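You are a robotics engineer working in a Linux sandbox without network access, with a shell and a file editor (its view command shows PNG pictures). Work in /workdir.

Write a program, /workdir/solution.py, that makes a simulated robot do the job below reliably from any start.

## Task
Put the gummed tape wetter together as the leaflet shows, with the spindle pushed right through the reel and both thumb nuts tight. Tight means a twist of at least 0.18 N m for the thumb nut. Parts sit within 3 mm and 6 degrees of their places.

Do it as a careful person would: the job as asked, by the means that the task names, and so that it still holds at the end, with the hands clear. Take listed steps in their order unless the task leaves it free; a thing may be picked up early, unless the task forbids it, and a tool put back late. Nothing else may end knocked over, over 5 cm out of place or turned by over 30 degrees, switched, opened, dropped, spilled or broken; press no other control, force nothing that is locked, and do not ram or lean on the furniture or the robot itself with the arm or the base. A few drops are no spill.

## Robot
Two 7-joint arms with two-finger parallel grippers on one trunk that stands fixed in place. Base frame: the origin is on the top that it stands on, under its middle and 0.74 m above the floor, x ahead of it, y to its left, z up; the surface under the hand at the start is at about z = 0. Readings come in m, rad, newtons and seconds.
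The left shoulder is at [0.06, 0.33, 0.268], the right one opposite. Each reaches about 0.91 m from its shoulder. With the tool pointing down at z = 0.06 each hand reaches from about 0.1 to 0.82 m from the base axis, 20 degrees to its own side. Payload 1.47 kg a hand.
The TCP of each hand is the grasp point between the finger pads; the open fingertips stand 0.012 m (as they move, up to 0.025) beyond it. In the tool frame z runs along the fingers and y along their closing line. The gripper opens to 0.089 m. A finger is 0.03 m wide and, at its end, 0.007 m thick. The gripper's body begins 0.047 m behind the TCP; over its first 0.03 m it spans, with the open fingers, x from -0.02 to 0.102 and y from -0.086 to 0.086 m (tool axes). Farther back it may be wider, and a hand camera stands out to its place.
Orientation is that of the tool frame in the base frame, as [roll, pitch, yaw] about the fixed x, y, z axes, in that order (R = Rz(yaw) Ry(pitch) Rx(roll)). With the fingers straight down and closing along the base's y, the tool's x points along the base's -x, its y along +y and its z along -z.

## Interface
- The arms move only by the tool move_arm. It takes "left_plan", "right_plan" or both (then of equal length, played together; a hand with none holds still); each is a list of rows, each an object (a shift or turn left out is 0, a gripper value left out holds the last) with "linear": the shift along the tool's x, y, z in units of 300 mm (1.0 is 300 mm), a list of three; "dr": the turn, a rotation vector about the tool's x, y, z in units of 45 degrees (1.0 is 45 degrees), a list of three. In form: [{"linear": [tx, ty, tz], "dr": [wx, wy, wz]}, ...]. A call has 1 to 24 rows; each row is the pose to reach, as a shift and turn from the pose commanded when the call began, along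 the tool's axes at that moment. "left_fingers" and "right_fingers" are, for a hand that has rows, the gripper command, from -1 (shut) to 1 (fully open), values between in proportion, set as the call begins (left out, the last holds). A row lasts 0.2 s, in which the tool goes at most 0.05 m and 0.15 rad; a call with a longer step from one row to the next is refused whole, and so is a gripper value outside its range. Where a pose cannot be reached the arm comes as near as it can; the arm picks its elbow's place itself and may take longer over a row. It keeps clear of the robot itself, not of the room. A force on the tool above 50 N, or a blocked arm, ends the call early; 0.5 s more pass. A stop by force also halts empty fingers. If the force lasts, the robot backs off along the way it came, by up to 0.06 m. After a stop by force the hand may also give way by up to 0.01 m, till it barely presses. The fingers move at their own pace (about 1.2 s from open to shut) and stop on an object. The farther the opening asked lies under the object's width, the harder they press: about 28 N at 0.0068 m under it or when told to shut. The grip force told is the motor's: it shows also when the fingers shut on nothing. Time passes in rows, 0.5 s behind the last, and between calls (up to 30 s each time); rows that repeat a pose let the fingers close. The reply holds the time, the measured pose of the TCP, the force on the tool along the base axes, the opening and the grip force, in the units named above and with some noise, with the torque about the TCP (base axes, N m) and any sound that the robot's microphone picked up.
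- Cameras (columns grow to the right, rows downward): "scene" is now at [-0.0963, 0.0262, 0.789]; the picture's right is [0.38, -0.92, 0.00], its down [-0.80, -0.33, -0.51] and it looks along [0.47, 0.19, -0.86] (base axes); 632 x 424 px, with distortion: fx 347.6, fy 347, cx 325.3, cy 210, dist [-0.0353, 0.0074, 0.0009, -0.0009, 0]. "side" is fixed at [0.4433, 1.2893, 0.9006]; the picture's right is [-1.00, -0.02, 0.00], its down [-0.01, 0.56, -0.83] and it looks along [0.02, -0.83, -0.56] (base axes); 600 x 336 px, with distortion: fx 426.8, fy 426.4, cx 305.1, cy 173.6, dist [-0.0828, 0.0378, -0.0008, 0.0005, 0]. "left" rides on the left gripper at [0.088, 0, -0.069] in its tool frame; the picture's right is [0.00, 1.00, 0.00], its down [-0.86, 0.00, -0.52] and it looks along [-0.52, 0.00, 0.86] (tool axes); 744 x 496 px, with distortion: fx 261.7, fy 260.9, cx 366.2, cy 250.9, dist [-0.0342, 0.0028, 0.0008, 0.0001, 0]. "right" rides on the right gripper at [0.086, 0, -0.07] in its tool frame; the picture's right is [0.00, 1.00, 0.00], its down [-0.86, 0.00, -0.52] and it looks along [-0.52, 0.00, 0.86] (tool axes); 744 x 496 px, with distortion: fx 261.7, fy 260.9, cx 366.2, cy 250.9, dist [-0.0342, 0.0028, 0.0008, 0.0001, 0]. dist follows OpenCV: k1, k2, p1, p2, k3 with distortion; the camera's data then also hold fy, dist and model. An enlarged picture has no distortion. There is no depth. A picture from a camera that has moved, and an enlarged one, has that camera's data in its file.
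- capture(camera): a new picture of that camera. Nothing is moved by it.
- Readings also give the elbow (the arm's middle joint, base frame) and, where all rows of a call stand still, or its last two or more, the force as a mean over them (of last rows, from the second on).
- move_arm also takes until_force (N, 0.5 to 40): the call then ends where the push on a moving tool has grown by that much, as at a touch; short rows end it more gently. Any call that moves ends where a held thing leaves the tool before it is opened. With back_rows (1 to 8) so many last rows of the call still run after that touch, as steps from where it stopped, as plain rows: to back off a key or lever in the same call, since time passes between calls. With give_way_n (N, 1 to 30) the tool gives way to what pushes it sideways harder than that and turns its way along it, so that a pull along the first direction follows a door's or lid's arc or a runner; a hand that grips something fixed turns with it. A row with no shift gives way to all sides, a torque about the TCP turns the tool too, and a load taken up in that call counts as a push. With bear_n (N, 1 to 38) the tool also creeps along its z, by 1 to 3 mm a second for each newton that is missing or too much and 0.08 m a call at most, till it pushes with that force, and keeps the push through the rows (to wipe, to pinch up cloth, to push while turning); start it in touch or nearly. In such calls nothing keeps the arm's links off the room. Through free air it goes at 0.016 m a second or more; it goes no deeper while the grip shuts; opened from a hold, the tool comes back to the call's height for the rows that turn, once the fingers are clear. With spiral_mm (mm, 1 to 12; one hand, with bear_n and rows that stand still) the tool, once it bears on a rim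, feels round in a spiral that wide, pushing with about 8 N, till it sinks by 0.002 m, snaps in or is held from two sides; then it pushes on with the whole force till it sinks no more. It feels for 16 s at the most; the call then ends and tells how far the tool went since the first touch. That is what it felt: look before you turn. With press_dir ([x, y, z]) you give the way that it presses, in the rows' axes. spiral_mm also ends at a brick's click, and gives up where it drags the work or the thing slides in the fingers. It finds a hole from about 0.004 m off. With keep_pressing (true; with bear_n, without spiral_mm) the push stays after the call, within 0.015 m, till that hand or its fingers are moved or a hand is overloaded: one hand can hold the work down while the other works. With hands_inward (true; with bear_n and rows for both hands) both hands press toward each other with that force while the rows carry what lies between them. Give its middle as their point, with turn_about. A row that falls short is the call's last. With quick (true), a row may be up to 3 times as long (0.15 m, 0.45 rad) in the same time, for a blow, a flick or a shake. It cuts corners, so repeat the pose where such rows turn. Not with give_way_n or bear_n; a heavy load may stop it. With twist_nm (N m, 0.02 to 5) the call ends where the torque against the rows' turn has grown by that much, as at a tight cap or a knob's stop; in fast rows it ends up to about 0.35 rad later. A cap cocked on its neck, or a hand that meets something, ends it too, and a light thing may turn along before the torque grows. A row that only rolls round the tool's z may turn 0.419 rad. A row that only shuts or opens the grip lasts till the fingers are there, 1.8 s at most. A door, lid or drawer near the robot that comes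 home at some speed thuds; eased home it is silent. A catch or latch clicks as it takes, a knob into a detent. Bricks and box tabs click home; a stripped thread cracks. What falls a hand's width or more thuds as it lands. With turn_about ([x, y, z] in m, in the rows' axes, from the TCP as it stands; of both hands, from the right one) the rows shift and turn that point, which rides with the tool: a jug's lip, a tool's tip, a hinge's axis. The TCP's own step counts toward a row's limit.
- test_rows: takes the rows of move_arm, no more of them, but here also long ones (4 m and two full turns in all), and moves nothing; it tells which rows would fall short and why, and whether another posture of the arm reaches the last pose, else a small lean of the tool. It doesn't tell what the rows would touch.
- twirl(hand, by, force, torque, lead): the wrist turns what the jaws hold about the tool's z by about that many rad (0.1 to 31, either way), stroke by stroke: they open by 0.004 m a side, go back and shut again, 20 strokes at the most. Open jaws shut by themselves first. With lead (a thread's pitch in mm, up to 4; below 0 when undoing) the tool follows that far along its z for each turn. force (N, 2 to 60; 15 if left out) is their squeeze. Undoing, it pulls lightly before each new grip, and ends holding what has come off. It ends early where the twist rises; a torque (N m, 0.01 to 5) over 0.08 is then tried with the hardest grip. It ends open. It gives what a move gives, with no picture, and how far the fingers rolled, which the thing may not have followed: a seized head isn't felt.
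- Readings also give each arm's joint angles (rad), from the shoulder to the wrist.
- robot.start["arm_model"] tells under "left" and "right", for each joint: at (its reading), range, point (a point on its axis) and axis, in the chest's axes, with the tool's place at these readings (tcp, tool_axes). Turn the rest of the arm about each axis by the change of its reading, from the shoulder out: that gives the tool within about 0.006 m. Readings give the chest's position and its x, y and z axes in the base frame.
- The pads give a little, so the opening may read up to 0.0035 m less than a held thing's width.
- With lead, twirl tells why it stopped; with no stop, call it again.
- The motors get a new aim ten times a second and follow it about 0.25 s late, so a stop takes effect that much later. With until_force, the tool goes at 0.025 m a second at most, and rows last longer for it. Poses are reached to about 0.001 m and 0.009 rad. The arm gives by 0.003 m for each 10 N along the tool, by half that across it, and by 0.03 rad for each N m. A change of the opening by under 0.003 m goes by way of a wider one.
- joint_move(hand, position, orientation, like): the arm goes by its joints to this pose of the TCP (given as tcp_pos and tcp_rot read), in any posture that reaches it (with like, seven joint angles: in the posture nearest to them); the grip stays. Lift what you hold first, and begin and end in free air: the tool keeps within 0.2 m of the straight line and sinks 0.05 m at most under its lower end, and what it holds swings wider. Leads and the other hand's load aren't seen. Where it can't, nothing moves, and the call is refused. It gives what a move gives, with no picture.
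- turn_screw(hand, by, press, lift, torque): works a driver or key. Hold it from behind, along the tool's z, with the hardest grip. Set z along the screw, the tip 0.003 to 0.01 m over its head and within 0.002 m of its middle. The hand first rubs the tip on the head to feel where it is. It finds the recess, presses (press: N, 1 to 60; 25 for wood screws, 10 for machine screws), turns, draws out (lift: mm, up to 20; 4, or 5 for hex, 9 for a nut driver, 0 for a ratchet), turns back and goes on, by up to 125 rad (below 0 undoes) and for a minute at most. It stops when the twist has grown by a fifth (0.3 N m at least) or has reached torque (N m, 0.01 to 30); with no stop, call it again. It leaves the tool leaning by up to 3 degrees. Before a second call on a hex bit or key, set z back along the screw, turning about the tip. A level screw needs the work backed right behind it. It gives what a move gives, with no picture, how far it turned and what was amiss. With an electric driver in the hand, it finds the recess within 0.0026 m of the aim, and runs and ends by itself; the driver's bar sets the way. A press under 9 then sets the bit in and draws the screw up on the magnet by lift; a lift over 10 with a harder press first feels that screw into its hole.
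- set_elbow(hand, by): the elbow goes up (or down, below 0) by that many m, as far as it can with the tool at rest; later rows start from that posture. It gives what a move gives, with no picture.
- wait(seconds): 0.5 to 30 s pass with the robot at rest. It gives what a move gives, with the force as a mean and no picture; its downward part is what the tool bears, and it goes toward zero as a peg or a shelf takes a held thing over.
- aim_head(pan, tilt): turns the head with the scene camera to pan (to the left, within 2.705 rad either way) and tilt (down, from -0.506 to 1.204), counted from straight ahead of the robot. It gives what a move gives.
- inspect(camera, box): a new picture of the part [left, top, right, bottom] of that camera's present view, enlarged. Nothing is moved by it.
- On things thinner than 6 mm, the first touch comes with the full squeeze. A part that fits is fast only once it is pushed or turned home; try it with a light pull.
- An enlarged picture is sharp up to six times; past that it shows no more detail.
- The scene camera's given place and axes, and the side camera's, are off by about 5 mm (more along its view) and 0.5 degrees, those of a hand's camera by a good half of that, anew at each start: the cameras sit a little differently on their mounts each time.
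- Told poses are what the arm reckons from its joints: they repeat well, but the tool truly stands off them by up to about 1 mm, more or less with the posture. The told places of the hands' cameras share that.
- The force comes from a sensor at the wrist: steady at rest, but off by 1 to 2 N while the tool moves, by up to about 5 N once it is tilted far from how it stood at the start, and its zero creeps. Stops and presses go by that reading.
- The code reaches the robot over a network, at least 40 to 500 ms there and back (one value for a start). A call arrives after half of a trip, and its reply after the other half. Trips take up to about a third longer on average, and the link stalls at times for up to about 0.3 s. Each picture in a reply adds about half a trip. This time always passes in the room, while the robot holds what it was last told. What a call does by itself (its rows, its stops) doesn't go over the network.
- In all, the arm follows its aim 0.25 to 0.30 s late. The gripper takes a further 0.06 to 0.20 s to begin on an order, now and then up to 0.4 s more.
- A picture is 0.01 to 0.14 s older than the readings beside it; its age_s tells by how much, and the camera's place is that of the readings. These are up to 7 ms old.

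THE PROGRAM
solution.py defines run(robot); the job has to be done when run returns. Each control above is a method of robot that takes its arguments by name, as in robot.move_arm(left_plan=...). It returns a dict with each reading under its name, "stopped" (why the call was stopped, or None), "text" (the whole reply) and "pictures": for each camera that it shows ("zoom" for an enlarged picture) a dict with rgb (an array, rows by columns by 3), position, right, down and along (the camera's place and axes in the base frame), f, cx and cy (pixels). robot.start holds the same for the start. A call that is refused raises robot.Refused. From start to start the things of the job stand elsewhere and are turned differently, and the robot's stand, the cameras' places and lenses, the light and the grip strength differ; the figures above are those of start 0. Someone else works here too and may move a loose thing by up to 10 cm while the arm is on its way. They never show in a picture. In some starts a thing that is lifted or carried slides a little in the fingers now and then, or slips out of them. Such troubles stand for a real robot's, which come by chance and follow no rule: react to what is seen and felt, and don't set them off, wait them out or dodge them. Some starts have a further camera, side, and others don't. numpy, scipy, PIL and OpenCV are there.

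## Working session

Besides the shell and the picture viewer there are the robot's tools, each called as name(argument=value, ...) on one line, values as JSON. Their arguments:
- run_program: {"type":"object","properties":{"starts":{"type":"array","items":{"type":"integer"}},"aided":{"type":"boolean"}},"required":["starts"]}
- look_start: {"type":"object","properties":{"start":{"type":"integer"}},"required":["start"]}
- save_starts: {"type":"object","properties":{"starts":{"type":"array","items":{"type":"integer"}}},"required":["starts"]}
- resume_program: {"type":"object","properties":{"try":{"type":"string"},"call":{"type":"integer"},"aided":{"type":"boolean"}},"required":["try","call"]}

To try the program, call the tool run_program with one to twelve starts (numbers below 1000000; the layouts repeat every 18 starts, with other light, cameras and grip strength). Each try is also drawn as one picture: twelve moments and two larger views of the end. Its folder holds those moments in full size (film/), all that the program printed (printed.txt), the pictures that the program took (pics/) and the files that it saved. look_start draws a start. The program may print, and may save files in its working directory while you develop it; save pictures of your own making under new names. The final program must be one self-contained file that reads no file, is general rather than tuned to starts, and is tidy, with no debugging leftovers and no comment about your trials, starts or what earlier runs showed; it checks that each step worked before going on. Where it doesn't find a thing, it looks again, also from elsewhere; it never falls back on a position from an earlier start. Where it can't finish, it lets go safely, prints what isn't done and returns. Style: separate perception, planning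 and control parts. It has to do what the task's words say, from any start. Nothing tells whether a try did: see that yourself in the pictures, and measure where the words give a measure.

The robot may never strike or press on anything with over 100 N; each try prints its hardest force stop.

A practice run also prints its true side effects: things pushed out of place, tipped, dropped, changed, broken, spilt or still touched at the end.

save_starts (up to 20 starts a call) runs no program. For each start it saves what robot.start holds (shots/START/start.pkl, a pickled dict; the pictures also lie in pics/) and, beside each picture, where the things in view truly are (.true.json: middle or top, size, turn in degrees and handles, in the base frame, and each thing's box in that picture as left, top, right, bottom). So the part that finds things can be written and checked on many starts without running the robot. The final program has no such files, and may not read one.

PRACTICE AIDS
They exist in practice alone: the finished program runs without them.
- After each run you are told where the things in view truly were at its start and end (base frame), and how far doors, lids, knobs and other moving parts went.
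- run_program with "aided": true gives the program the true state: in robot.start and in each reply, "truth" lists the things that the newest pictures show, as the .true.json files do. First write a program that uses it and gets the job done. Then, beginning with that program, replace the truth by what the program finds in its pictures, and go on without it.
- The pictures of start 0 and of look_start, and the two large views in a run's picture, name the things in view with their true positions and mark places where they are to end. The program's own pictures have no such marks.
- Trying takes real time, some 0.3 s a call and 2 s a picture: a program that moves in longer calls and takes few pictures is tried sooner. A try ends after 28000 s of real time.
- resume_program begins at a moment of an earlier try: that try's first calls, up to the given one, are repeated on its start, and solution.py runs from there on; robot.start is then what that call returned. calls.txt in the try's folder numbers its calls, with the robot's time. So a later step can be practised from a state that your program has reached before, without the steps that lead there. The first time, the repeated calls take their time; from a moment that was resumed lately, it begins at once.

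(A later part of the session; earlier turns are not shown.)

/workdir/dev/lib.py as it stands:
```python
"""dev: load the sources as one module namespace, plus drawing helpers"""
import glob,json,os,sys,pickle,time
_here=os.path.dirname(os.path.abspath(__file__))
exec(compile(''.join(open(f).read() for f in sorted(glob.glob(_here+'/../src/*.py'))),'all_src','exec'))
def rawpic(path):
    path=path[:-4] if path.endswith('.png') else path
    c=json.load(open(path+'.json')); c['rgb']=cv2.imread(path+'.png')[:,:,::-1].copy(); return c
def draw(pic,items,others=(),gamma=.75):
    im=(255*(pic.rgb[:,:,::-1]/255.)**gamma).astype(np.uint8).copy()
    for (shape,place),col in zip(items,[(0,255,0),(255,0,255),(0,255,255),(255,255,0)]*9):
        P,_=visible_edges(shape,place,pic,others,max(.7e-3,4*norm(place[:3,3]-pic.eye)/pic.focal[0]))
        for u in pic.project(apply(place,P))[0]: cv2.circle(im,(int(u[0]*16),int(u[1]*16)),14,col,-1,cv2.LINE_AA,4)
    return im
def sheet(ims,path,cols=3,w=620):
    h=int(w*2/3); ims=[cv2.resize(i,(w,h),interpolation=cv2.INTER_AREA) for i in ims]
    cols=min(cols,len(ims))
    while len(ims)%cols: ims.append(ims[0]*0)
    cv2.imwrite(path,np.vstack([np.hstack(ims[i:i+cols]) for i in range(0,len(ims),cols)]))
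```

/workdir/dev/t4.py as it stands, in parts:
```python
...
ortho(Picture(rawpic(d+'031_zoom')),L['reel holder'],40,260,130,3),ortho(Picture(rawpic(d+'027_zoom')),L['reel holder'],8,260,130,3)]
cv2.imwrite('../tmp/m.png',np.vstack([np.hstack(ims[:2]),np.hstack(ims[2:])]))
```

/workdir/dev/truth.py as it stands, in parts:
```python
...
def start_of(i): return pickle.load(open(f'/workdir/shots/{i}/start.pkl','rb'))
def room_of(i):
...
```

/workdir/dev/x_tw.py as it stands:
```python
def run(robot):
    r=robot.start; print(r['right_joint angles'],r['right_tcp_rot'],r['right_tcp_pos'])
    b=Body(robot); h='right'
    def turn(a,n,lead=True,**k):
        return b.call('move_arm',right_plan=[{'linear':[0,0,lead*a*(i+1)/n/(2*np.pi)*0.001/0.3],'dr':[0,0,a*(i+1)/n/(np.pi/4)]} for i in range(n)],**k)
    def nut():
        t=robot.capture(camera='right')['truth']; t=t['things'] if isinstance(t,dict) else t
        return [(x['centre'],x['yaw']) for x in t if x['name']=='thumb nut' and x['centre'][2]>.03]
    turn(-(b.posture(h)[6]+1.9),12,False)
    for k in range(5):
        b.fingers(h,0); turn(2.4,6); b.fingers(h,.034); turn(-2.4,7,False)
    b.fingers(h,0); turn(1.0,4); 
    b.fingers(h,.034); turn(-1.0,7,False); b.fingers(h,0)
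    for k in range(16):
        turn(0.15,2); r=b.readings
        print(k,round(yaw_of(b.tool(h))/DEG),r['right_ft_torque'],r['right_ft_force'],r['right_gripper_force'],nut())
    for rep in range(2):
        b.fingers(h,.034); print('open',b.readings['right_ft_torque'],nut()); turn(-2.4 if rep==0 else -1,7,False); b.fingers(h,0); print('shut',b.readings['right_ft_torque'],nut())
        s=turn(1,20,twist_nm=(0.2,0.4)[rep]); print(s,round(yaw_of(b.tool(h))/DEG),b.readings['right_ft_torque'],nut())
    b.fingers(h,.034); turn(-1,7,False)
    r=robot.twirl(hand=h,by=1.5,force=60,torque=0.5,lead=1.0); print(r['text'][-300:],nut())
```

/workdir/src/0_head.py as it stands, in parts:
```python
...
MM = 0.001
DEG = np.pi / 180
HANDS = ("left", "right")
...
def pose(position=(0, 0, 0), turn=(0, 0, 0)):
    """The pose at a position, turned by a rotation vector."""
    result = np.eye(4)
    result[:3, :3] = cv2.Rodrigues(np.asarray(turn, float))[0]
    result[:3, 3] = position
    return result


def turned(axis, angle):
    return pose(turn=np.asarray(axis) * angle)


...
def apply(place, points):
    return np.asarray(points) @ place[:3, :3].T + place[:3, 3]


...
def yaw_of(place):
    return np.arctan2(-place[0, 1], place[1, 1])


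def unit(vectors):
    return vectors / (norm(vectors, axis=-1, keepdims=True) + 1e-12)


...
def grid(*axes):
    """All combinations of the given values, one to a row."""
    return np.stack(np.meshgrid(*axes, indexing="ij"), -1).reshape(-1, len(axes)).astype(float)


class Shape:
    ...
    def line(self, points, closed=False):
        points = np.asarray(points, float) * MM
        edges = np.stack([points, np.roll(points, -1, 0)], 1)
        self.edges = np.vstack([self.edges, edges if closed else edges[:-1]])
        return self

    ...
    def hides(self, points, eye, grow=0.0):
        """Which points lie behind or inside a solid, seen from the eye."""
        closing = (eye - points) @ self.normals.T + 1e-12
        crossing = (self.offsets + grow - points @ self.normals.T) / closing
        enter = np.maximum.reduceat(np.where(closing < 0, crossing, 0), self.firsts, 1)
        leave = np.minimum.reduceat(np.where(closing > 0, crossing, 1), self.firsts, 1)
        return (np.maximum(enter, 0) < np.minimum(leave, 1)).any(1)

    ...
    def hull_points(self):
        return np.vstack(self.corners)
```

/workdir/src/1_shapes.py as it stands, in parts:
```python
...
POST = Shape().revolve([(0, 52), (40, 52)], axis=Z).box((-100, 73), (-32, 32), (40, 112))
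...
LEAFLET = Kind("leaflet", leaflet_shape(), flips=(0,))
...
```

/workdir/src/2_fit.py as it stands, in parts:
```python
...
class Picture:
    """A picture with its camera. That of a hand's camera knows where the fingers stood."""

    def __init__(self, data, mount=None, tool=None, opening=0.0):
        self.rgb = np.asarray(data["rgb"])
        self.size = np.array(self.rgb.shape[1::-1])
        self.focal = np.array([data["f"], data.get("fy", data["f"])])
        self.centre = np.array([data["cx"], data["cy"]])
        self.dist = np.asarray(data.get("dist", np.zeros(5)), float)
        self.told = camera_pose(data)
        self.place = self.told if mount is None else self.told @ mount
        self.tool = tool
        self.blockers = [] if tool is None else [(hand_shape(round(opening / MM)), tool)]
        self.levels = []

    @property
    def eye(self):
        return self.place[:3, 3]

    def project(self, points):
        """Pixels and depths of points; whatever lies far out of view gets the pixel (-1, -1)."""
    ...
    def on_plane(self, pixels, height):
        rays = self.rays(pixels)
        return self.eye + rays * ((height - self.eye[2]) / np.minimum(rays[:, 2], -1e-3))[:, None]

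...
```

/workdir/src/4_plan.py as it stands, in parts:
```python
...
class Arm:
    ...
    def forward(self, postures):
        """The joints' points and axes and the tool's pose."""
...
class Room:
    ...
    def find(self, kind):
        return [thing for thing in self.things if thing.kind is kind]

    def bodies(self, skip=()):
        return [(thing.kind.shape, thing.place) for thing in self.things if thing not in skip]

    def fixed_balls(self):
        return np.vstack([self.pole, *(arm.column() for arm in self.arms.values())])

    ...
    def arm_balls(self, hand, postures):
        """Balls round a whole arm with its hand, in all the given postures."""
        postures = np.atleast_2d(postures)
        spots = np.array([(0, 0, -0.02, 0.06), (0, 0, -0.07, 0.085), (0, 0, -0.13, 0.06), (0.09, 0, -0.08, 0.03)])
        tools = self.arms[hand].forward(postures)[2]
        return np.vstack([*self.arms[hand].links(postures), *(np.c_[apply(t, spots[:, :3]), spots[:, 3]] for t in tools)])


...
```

```bash
cd /workdir; cat > src/3_find.py <<'EOF'


# =============================================================================================
# Perception: finding the bench and the things on it by their colours
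# =============================================================================================
# Colours are judged against the blue bench top, which takes out each camera's cast and exposure.

BENCH, GREY, DARK, LIGHT, RED, WOOD, YELLOW, PAPER = range(8)


def ramp(values, zero, one):
    return np.clip((values - zero) / (one - zero), 0, 1)


def behind_balls(eye, points, balls):
    """Which points are hidden from the eye by one of the balls (x, y, z, radius)."""
    toward = balls[:, :3] - eye
    along = unit(points - eye) @ toward.T
    return ((along > 0) & ((toward ** 2).sum(1) - along ** 2 < balls[:, 3] ** 2)
            & (along < norm(points - eye, axis=1)[:, None] + balls[:, 3])).any(1)


def open_pixels(picture, bodies):
    """Where the picture shows neither the robot nor one of the bodies."""
    width, height = picture.size // 3
    pixels = (grid(range(height), range(width))[:, ::-1] + 0.5) * picture.size / (width, height) - 0.5
    points = picture.on_plane(pixels, 0)
    covered = behind_balls(picture.eye, points, picture.balls)
    for shape, place in [*picture.blockers, (POST, np.eye(4)), *bodies]:
        corners = shape.hull_points()
        ball = np.r_[apply(place, corners.mean(0)), norm(corners - corners.mean(0), axis=1).max() + 0.005]
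        inside = norm(ball[:3] - picture.eye) < 1.2 * ball[3]
        near = np.flatnonzero(inside | behind_balls(picture.eye, points, ball[None]))
        if len(near):
            covered[near] |= shape.hides(apply(inv(place), points[near]), apply(inv(place), picture.eye), 3 * MM)
    return cv2.resize((~covered).reshape(height, width).astype(np.float32), tuple(picture.size))


def tones(picture):
    """Each pixel's warmth, greenness and brightness, as logarithms."""
    red, green, blue = np.log(cv2.GaussianBlur(picture.rgb.astype(np.float32), (0, 0), 0.9) + 8).transpose(2, 0, 1)
    return red - blue, green - (red + blue) / 2, (red + green + blue) / 3


def bench_tone(pictures):
    """The warmth and greenness of the bench top, which is the coolest large thing in view."""
    samples = []
    for picture in pictures:
        warmth, greenness, brightness = tones(picture)
        keep = (open_pixels(picture, []) > 0.9) & (brightness > 3.6) & (brightness < 5.45)
        samples.append(np.c_[warmth[keep], greenness[keep]][::7])
    samples = np.vstack(samples)
    return np.median(samples[samples[:, 0] < np.percentile(samples[:, 0], 4) + 0.12], axis=0)


def colour_classes(picture, tone):
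    """How much each pixel belongs to each class of colour."""
    warmth, greenness, brightness = tones(picture)
    warmth, greenness = warmth - tone[0], greenness - tone[1]
    bench = ramp(warmth, 0.17, 0.09) * ramp(abs(greenness), 0.1, 0.05)
    coarse = cv2.resize(np.dstack([bench * brightness, bench]), None, fx=0.25, fy=0.25, interpolation=cv2.INTER_AREA)
    coarse = cv2.GaussianBlur(coarse, (0, 0), 3) + 0.02 * cv2.GaussianBlur(coarse, (0, 0), 12) + 1e-4 * coarse.mean((0, 1))
    brightness = brightness - cv2.resize(coarse[..., 0] / (coarse[..., 1] + 1e-9), tuple(picture.size))
    grey = ramp(warmth, 0.09, 0.17) * ramp(warmth, 0.58, 0.44) * ramp(abs(greenness), 0.13, 0.08)
    plain = ramp(warmth, 0.58, 0.44)
    dark = np.maximum(grey * ramp(brightness, 0.05, -0.25), plain * ramp(brightness, -0.35, -0.7))
    light = np.maximum(grey * ramp(brightness, -0.1, 0.3), plain * ramp(brightness, 0.25, 0.5))
    red = ramp(greenness, -0.08, -0.18) * ramp(warmth, 0.35, 0.55)
    wood = ramp(warmth, 0.42, 0.56) * ramp(greenness, -0.1, -0.04) * ramp(greenness, 0.17, 0.11)
    yellow = ramp(greenness, 0.1, 0.17) * ramp(warmth, 0.45, 0.7)
    paper = ramp(warmth, 0.15, 0.25) * ramp(warmth, 0.75, 0.6) * ramp(brightness, -0.1, 0.3)
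    classes = [bench * (1 - dark) * (1 - light), np.maximum(grey, np.maximum(dark, light)), dark, light, red, wood, yellow, paper]
    return np.dstack(classes).astype(np.float32)


def find_bench(pictures):
    """The bench top: its pose, with y toward its back, and its half length and half depth."""
    tone = bench_tone(pictures)
    axis = np.arange(-1.3, 1.3, 0.01)
    cells = grid(axis, axis, [0])
    blue = np.zeros(len(cells))
    for picture in pictures:
        pixels, _ = picture.project(cells)
        seen = cv2.blur(colour_classes(picture, tone)[..., BENCH] * open_pixels(picture, []), (3, 3))
        blue = np.maximum(blue, sample(seen, pixels) * picture.inside(pixels))
    blue = cv2.morphologyEx((blue > 0.7).reshape(len(axis), -1).astype(np.uint8), cv2.MORPH_OPEN, np.ones((5, 5)))
    _, patches, stats, _ = cv2.connectedComponentsWithStats(cv2.dilate(blue, np.ones((9, 9))))
    points = cells[(blue * (patches == 1 + stats[1:, cv2.CC_STAT_AREA].argmax())).ravel() > 0]

    def bounds(turn):
        return np.percentile(apply(turned(Z, -turn), points)[:, :2], (0.1, 99.9), axis=0)

    turn = min(np.arange(-180, 0) * DEG, key=lambda turn: np.ptp(bounds(turn), axis=0) @ (1, 1.2))
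    low, high = bounds(turn)
    return turned(Z, turn) @ pose((*(low + high) / 2, 0)), (high - low) / 2


def sample(image, pixels):
    spots = np.resize(pixels.astype(np.float32), (len(pixels) // 1000 + 1, 1000, 2))
    return cv2.remap(image, spots, None, cv2.INTER_LINEAR).reshape(-1, *image.shape[2:])[:len(pixels)]
EOF
python - <<'EOF'
s=open('/workdir/src/2_fit.py').read()
s=s.replace('''"""A picture with its camera. That of a hand's camera knows where the fingers stood."""

    def __init__(self, data, mount=None, tool=None, opening=0.0):''','''"""A picture with its camera, and the robot as it stood: the camera's own hand, and balls round the rest."""

    def __init__(self, data, mount=None, tool=None, opening=0.0):''')
s=s.replace('''        self.levels = []
''','''        self.balls = np.zeros((0, 4))
        self.levels = []
''')
open('/workdir/src/2_fit.py','w').write(s)
EOF
cat > dev/t6.py <<'EOF'
from truth import *
ims=[]
for i in (0,3,5,6,7,8,13,15):
    room=room_of(i); s=start_of(i)
    pics=[Picture(rawpic(f)) for f in sorted(glob.glob(f'/workdir/runs/011_start{i}/pics/*scene.png'))[1:]]
    for p in pics: p.balls=np.vstack([room.fixed_balls()]+[room.arm_balls(h,np.array(s[h+'_joint angles'])) for h in HANDS])
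    t=time.time(); B,half=find_bench(pics); L=room.find(LEAFLET)[0].place
    print(i,B[:2,3],round(yaw_of(B)/DEG),half*2,'leaflet',round(yaw_of(L)/DEG),apply(inv(B),L[:3,3])[:2]-half,'right base',apply(inv(B),[.06,-.33,0])[:2]-half,round(time.time()-t,1))
    ax=np.arange(-.7,1.3,.004); g=grid(ax[::-1],ax[::-1]-.3,[0]); acc=np.zeros((len(g),3)); wt=np.zeros(len(g))+1e-6
    for p in pics:
        u=p.project(g)[0]; w=sample(open_pixels(p,[]),u)*p.inside(u); acc+=w[:,None]*sample(p.rgb,u); wt+=w
    im=(255*((acc/wt[:,None])/255)**.7).reshape(len(ax),-1,3)[:,:,::-1].astype(np.uint8).copy()
    c=apply(B,np.c_[np.array([(1,1),(1,-1),(-1,-1),(-1,1)])*half,np.zeros(4)])
    cv2.polylines(im,[np.c_[(1.0-c[:,1])/.004,(1.3-c[:,0])/.004].astype(np.int32)],True,(0,255,0)); ims.append(im)
cv2.imwrite('../tmp/m.png',np.vstack([np.hstack(ims[:4]),np.hstack(ims[4:])]))
EOF
cd dev; python t6.py
```

```text
0 [0.408 0.188] -135 [1.379 0.834] leaflet -135 [-0.7   -0.117] right base [-0.078 -0.297] 0.3
3 [ 0.348 -0.187] -45 [1.407 0.834] leaflet -47 [-0.705 -0.121] right base [-0.806 -0.721] 0.2
5 [ 0.392 -0.221] -50 [1.382 0.869] leaflet -49 [-0.733 -0.121] right base [-0.821 -0.759] 0.2
6 [ 0.34  -0.195] -45 [1.379 0.827] leaflet -38 [-0.641 -0.206] right base [-0.792 -0.707] 0.2
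7 [0.375 0.225] -135 [1.4   0.834] leaflet -136 [-0.729 -0.112] right base [-0.085 -0.247] 0.2
8 [ 0.409 -0.191] -45 [1.386 0.838] leaflet -56 [-0.6   -0.158] right base [-0.841 -0.764] 0.3
13 [0.393 0.188] -134 [1.365 0.831] leaflet -135 [-0.686 -0.092] right base [-0.078 -0.295] 0.3
15 [0.383 0.218] -135 [1.414 0.841] leaflet -135 [-0.703 -0.119] right base [-0.092 -0.262] 0.3
```

View /workdir/tmp/m.png

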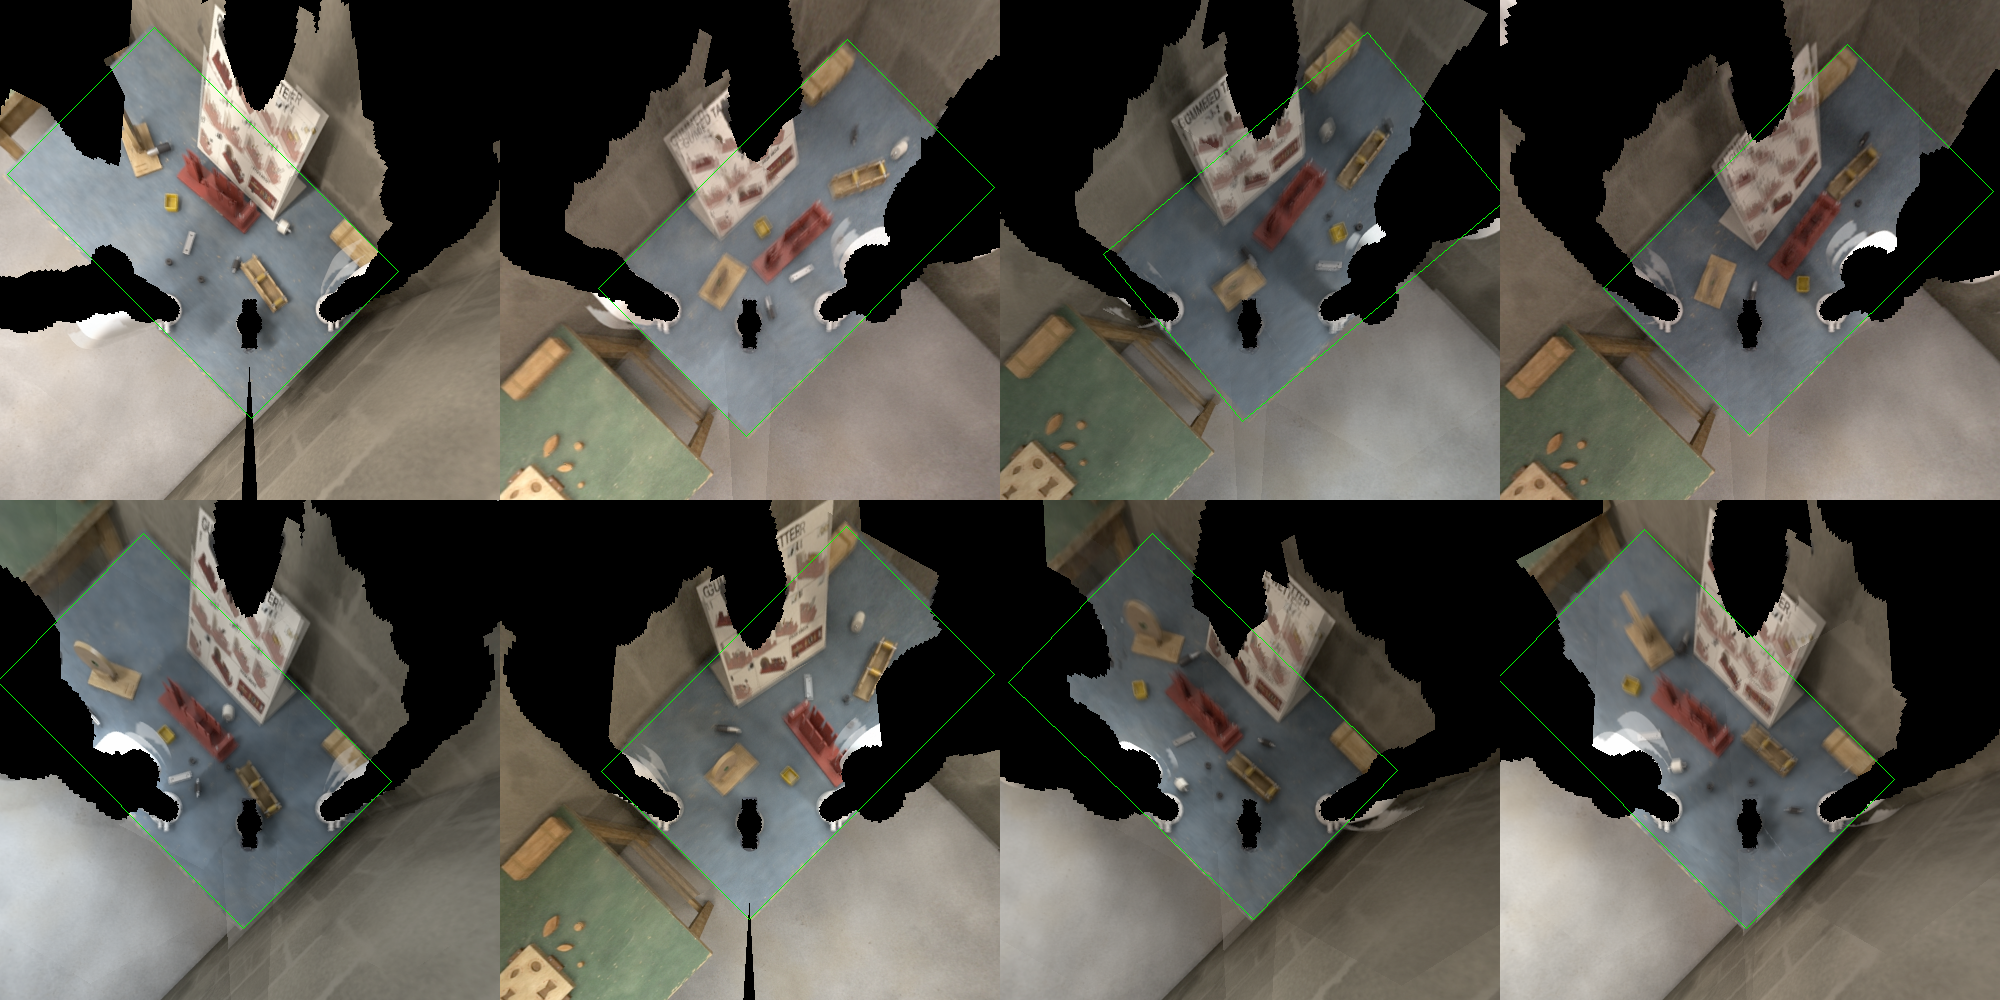

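```bash
cd /workdir; cat > dev/t7.py <<'EOF'
from truth import *
ims=[]
for i in (15,7,8):
    room=room_of(i); s=start_of(i)
    pics=[Picture(rawpic(f)) for f in sorted(glob.glob(f'/workdir/runs/011_start{i}/pics/*scene.png'))[1:]]
    for p in pics: p.balls=np.vstack([room.fixed_balls()]+[room.arm_balls(h,np.array(s[h+'_joint angles'])) for h in HANDS])
    B,half=find_bench(pics)
    g=apply(B,grid(np.arange(.8,-1.3,-.004),np.arange(-1.2,1.3,.004),[-.74])[:,[1,0,2]]); acc=np.zeros((len(g),3)); wt=np.zeros(len(g))+1e-6
    for p in pics:
        u=p.project(g)[0]; w=p.inside(u)*1.; acc+=w[:,None]*sample(p.rgb,u); wt+=w
    im=(255*((acc/wt[:,None])/255)**.6).reshape(525,-1,3)[:,:,::-1].astype(np.uint8).copy()
    for e in (0,.1,.2):
        c=np.array([(1,1),(1,-1),(-1,-1),(-1,1)])*(half+e)
        cv2.polylines(im,[np.c_[(c[:,0]+1.2)/.004,(.8-c[:,1])/.004].astype(np.int32)],True,(0,255,0))
    ims.append(im)
row=[]
for i,f in ((15,'000_scene'),(0,'000_side'),(8,'000_scene')):
    room=room_of(i); s=start_of(i); p=Picture(rawpic(f'/workdir/shots/{i}/pics/{f}')); im=p.rgb[:,:,::-1].copy()
    for b in np.vstack([room.fixed_balls()]+[room.arm_balls(h,np.array(s[h+'_joint angles'])) for h in HANDS]):
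        d=unit(b[:3]-p.eye); a=unit(np.cross(d,Z)); c=np.cross(d,a); t=np.linspace(0,6.283,30)
        u=p.project(b[:3]+b[3]*(np.outer(np.cos(t),a)+np.outer(np.sin(t),c)))[0]
        if (u!=-1).all(): cv2.polylines(im,[u.astype(np.int32)],True,(0,160,0))
    row.append(cv2.resize(im,(625,420)))
cv2.imwrite('../tmp/m.png',np.vstack([np.hstack(ims),np.hstack(row)]))
EOF
cd dev; python t7.py; python -c "
from truth import *
s=start_of(0)
for h in HANDS: print(np.array(s['arm_model'][h]['at']),'\n',np.c_[s['arm_model'][h]['point'],s['arm_model'][h]['axis']])"
```

```text
[ 1.035 -0.907 -0.56   2.218 -0.438  1.732 -2.549] 
 [[ 0.06   0.33   0.     0.     0.    -1.   ]
 [ 0.06   0.33   0.     0.86   0.51   0.   ]
 [-0.058  0.528  0.18   0.402 -0.677 -0.616]
 [-0.02   0.519  0.216  0.561  0.714 -0.418]
 [ 0.27   0.364  0.34  -0.819  0.55  -0.161]
 [ 0.27   0.364  0.34   0.557  0.83  -0.   ]
 [ 0.333  0.322  0.243 -0.001  0.001  1.   ]]
[ 0.461  0.123  0.216  1.481 -0.026  1.539 -2.466] 
 [[ 0.06  -0.33   0.     0.     0.     1.   ]
 [ 0.06  -0.33   0.    -0.445  0.895  0.   ]
 [ 0.092 -0.314  0.291  0.11   0.055  0.992]
 [ 0.133 -0.281  0.284 -0.625  0.78   0.026]
 [ 0.403 -0.067  0.351  0.779  0.626 -0.031]
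 [ 0.403 -0.067  0.351 -0.626  0.78   0.   ]
 [ 0.462 -0.019  0.254  0.     0.    -1.   ]]
```

View /workdir/tmp/m.png

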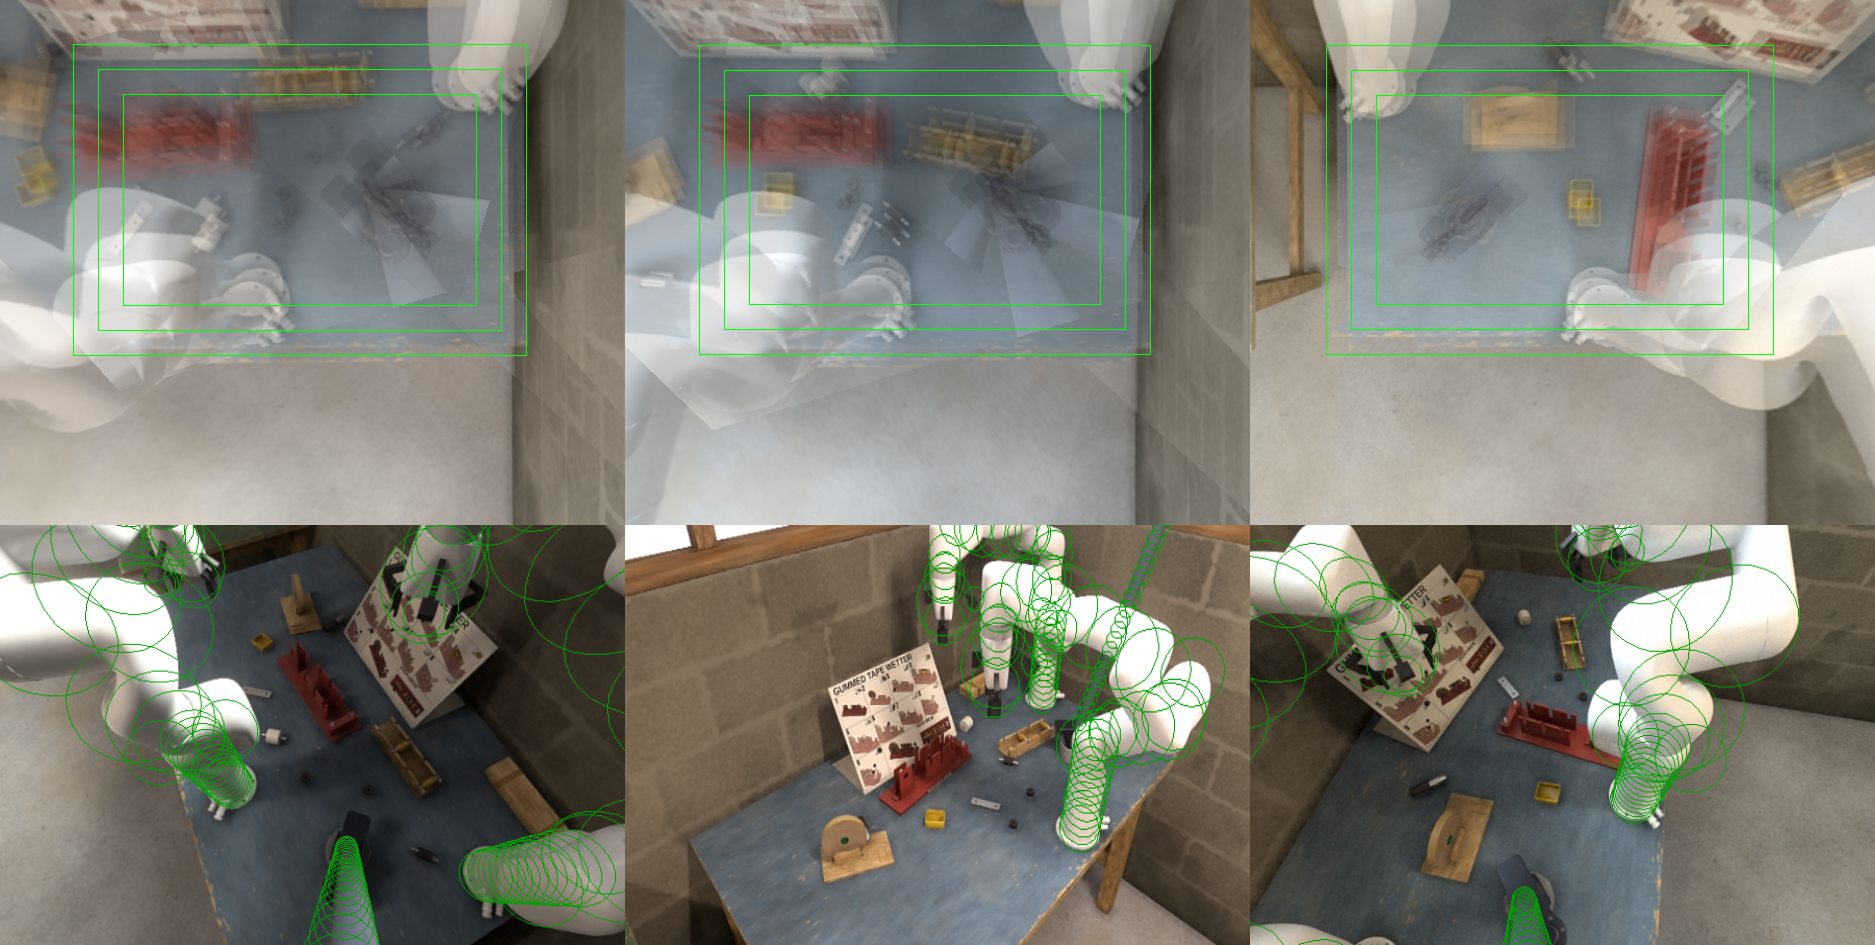

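```bash
cd /workdir; cat > dev/t8.py <<'EOF'
from truth import *
def frames(arm,q):
    P,A,T=[x[0] for x in arm.forward(q[None])]
    def fr(o,y,z):
        z=unit(z-y*(z@y)); M=pose(o); M[:3,:3]=np.c_[np.cross(y,z),y,z]; return M
    return {'upper':fr(P[0],A[1],P[2]-P[0]),'elbow':fr(P[3],A[3],P[2]-P[0]),'fore':fr(P[3],A[3],A[4]*np.sign(A[4]@(P[4]-P[3]))),'fore2':fr(P[4],A[5],A[4]*np.sign(A[4]@(P[4]-P[3]))),'wrist':fr(P[4],A[5],T[:3,2])}
ax=np.arange(-.2,.2,.008); G=grid(ax,ax,ax)
off={'upper':.1,'elbow':0,'fore':.08,'fore2':-.05,'wrist':.04}
acc={(h,k):np.zeros((2,len(G))) for h in HANDS for k in off}
for i in range(18):
    room=room_of(i); s=start_of(i)
    for cam in ('scene','side'):
        if cam not in s['pictures']: continue
        p=Picture(s['pictures'][cam]); w,g,l=tones(p); m=(l>np.percentile(l,99)-.9)
        w0=np.median(w[l>np.percentile(l,95)]); white=(m&(abs(w-w0)<.13)&(abs(g-np.median(g[l>np.percentile(l,95)]))<.04)).astype(np.float32)
        for h in HANDS:
            for k,M in frames(room.arms[h],np.array(s[h+'_joint angles'])).items():
                u=p.project(apply(M,G+(0,0,off[k])))[0]; ins=p.inside(u,1)
                acc[h,k]+=[sample(white,u)*ins,ins]
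rows=[]
for h in HANDS:
  for axis in (0,1):
    row=[]
    for k in off:
        a=acc[h,k]; v=(a[0]/(a[1]+1)).reshape(50,50,50); im=np.clip((v.max(axis).T[::-1]-.55)/.4,0,1)
        im=cv2.cvtColor(cv2.resize((im*255).astype(np.uint8),(300,300)),cv2.COLOR_GRAY2BGR)
        for t in np.arange(-.2,.31,.05):
            cv2.line(im,(int((t+.204)*750),0),(int((t+.204)*750),300),(0,0,255) if abs(t)<1e-6 else (0,110,0)); y=int(300-(t-off[k]+.204)*750); cv2.line(im,(0,y),(300,y),(0,0,255) if abs(t)<1e-6 else (0,110,0))
        cv2.putText(im,f"{h} {k} {'yx'[axis]}z",(4,14),0,.5,(0,255,255)); row.append(im)
    rows.append(np.hstack(row))
cv2.imwrite('../tmp/m.png',np.vstack(rows))
EOF
cd dev; python t8.py
```

```text
(no output)
```

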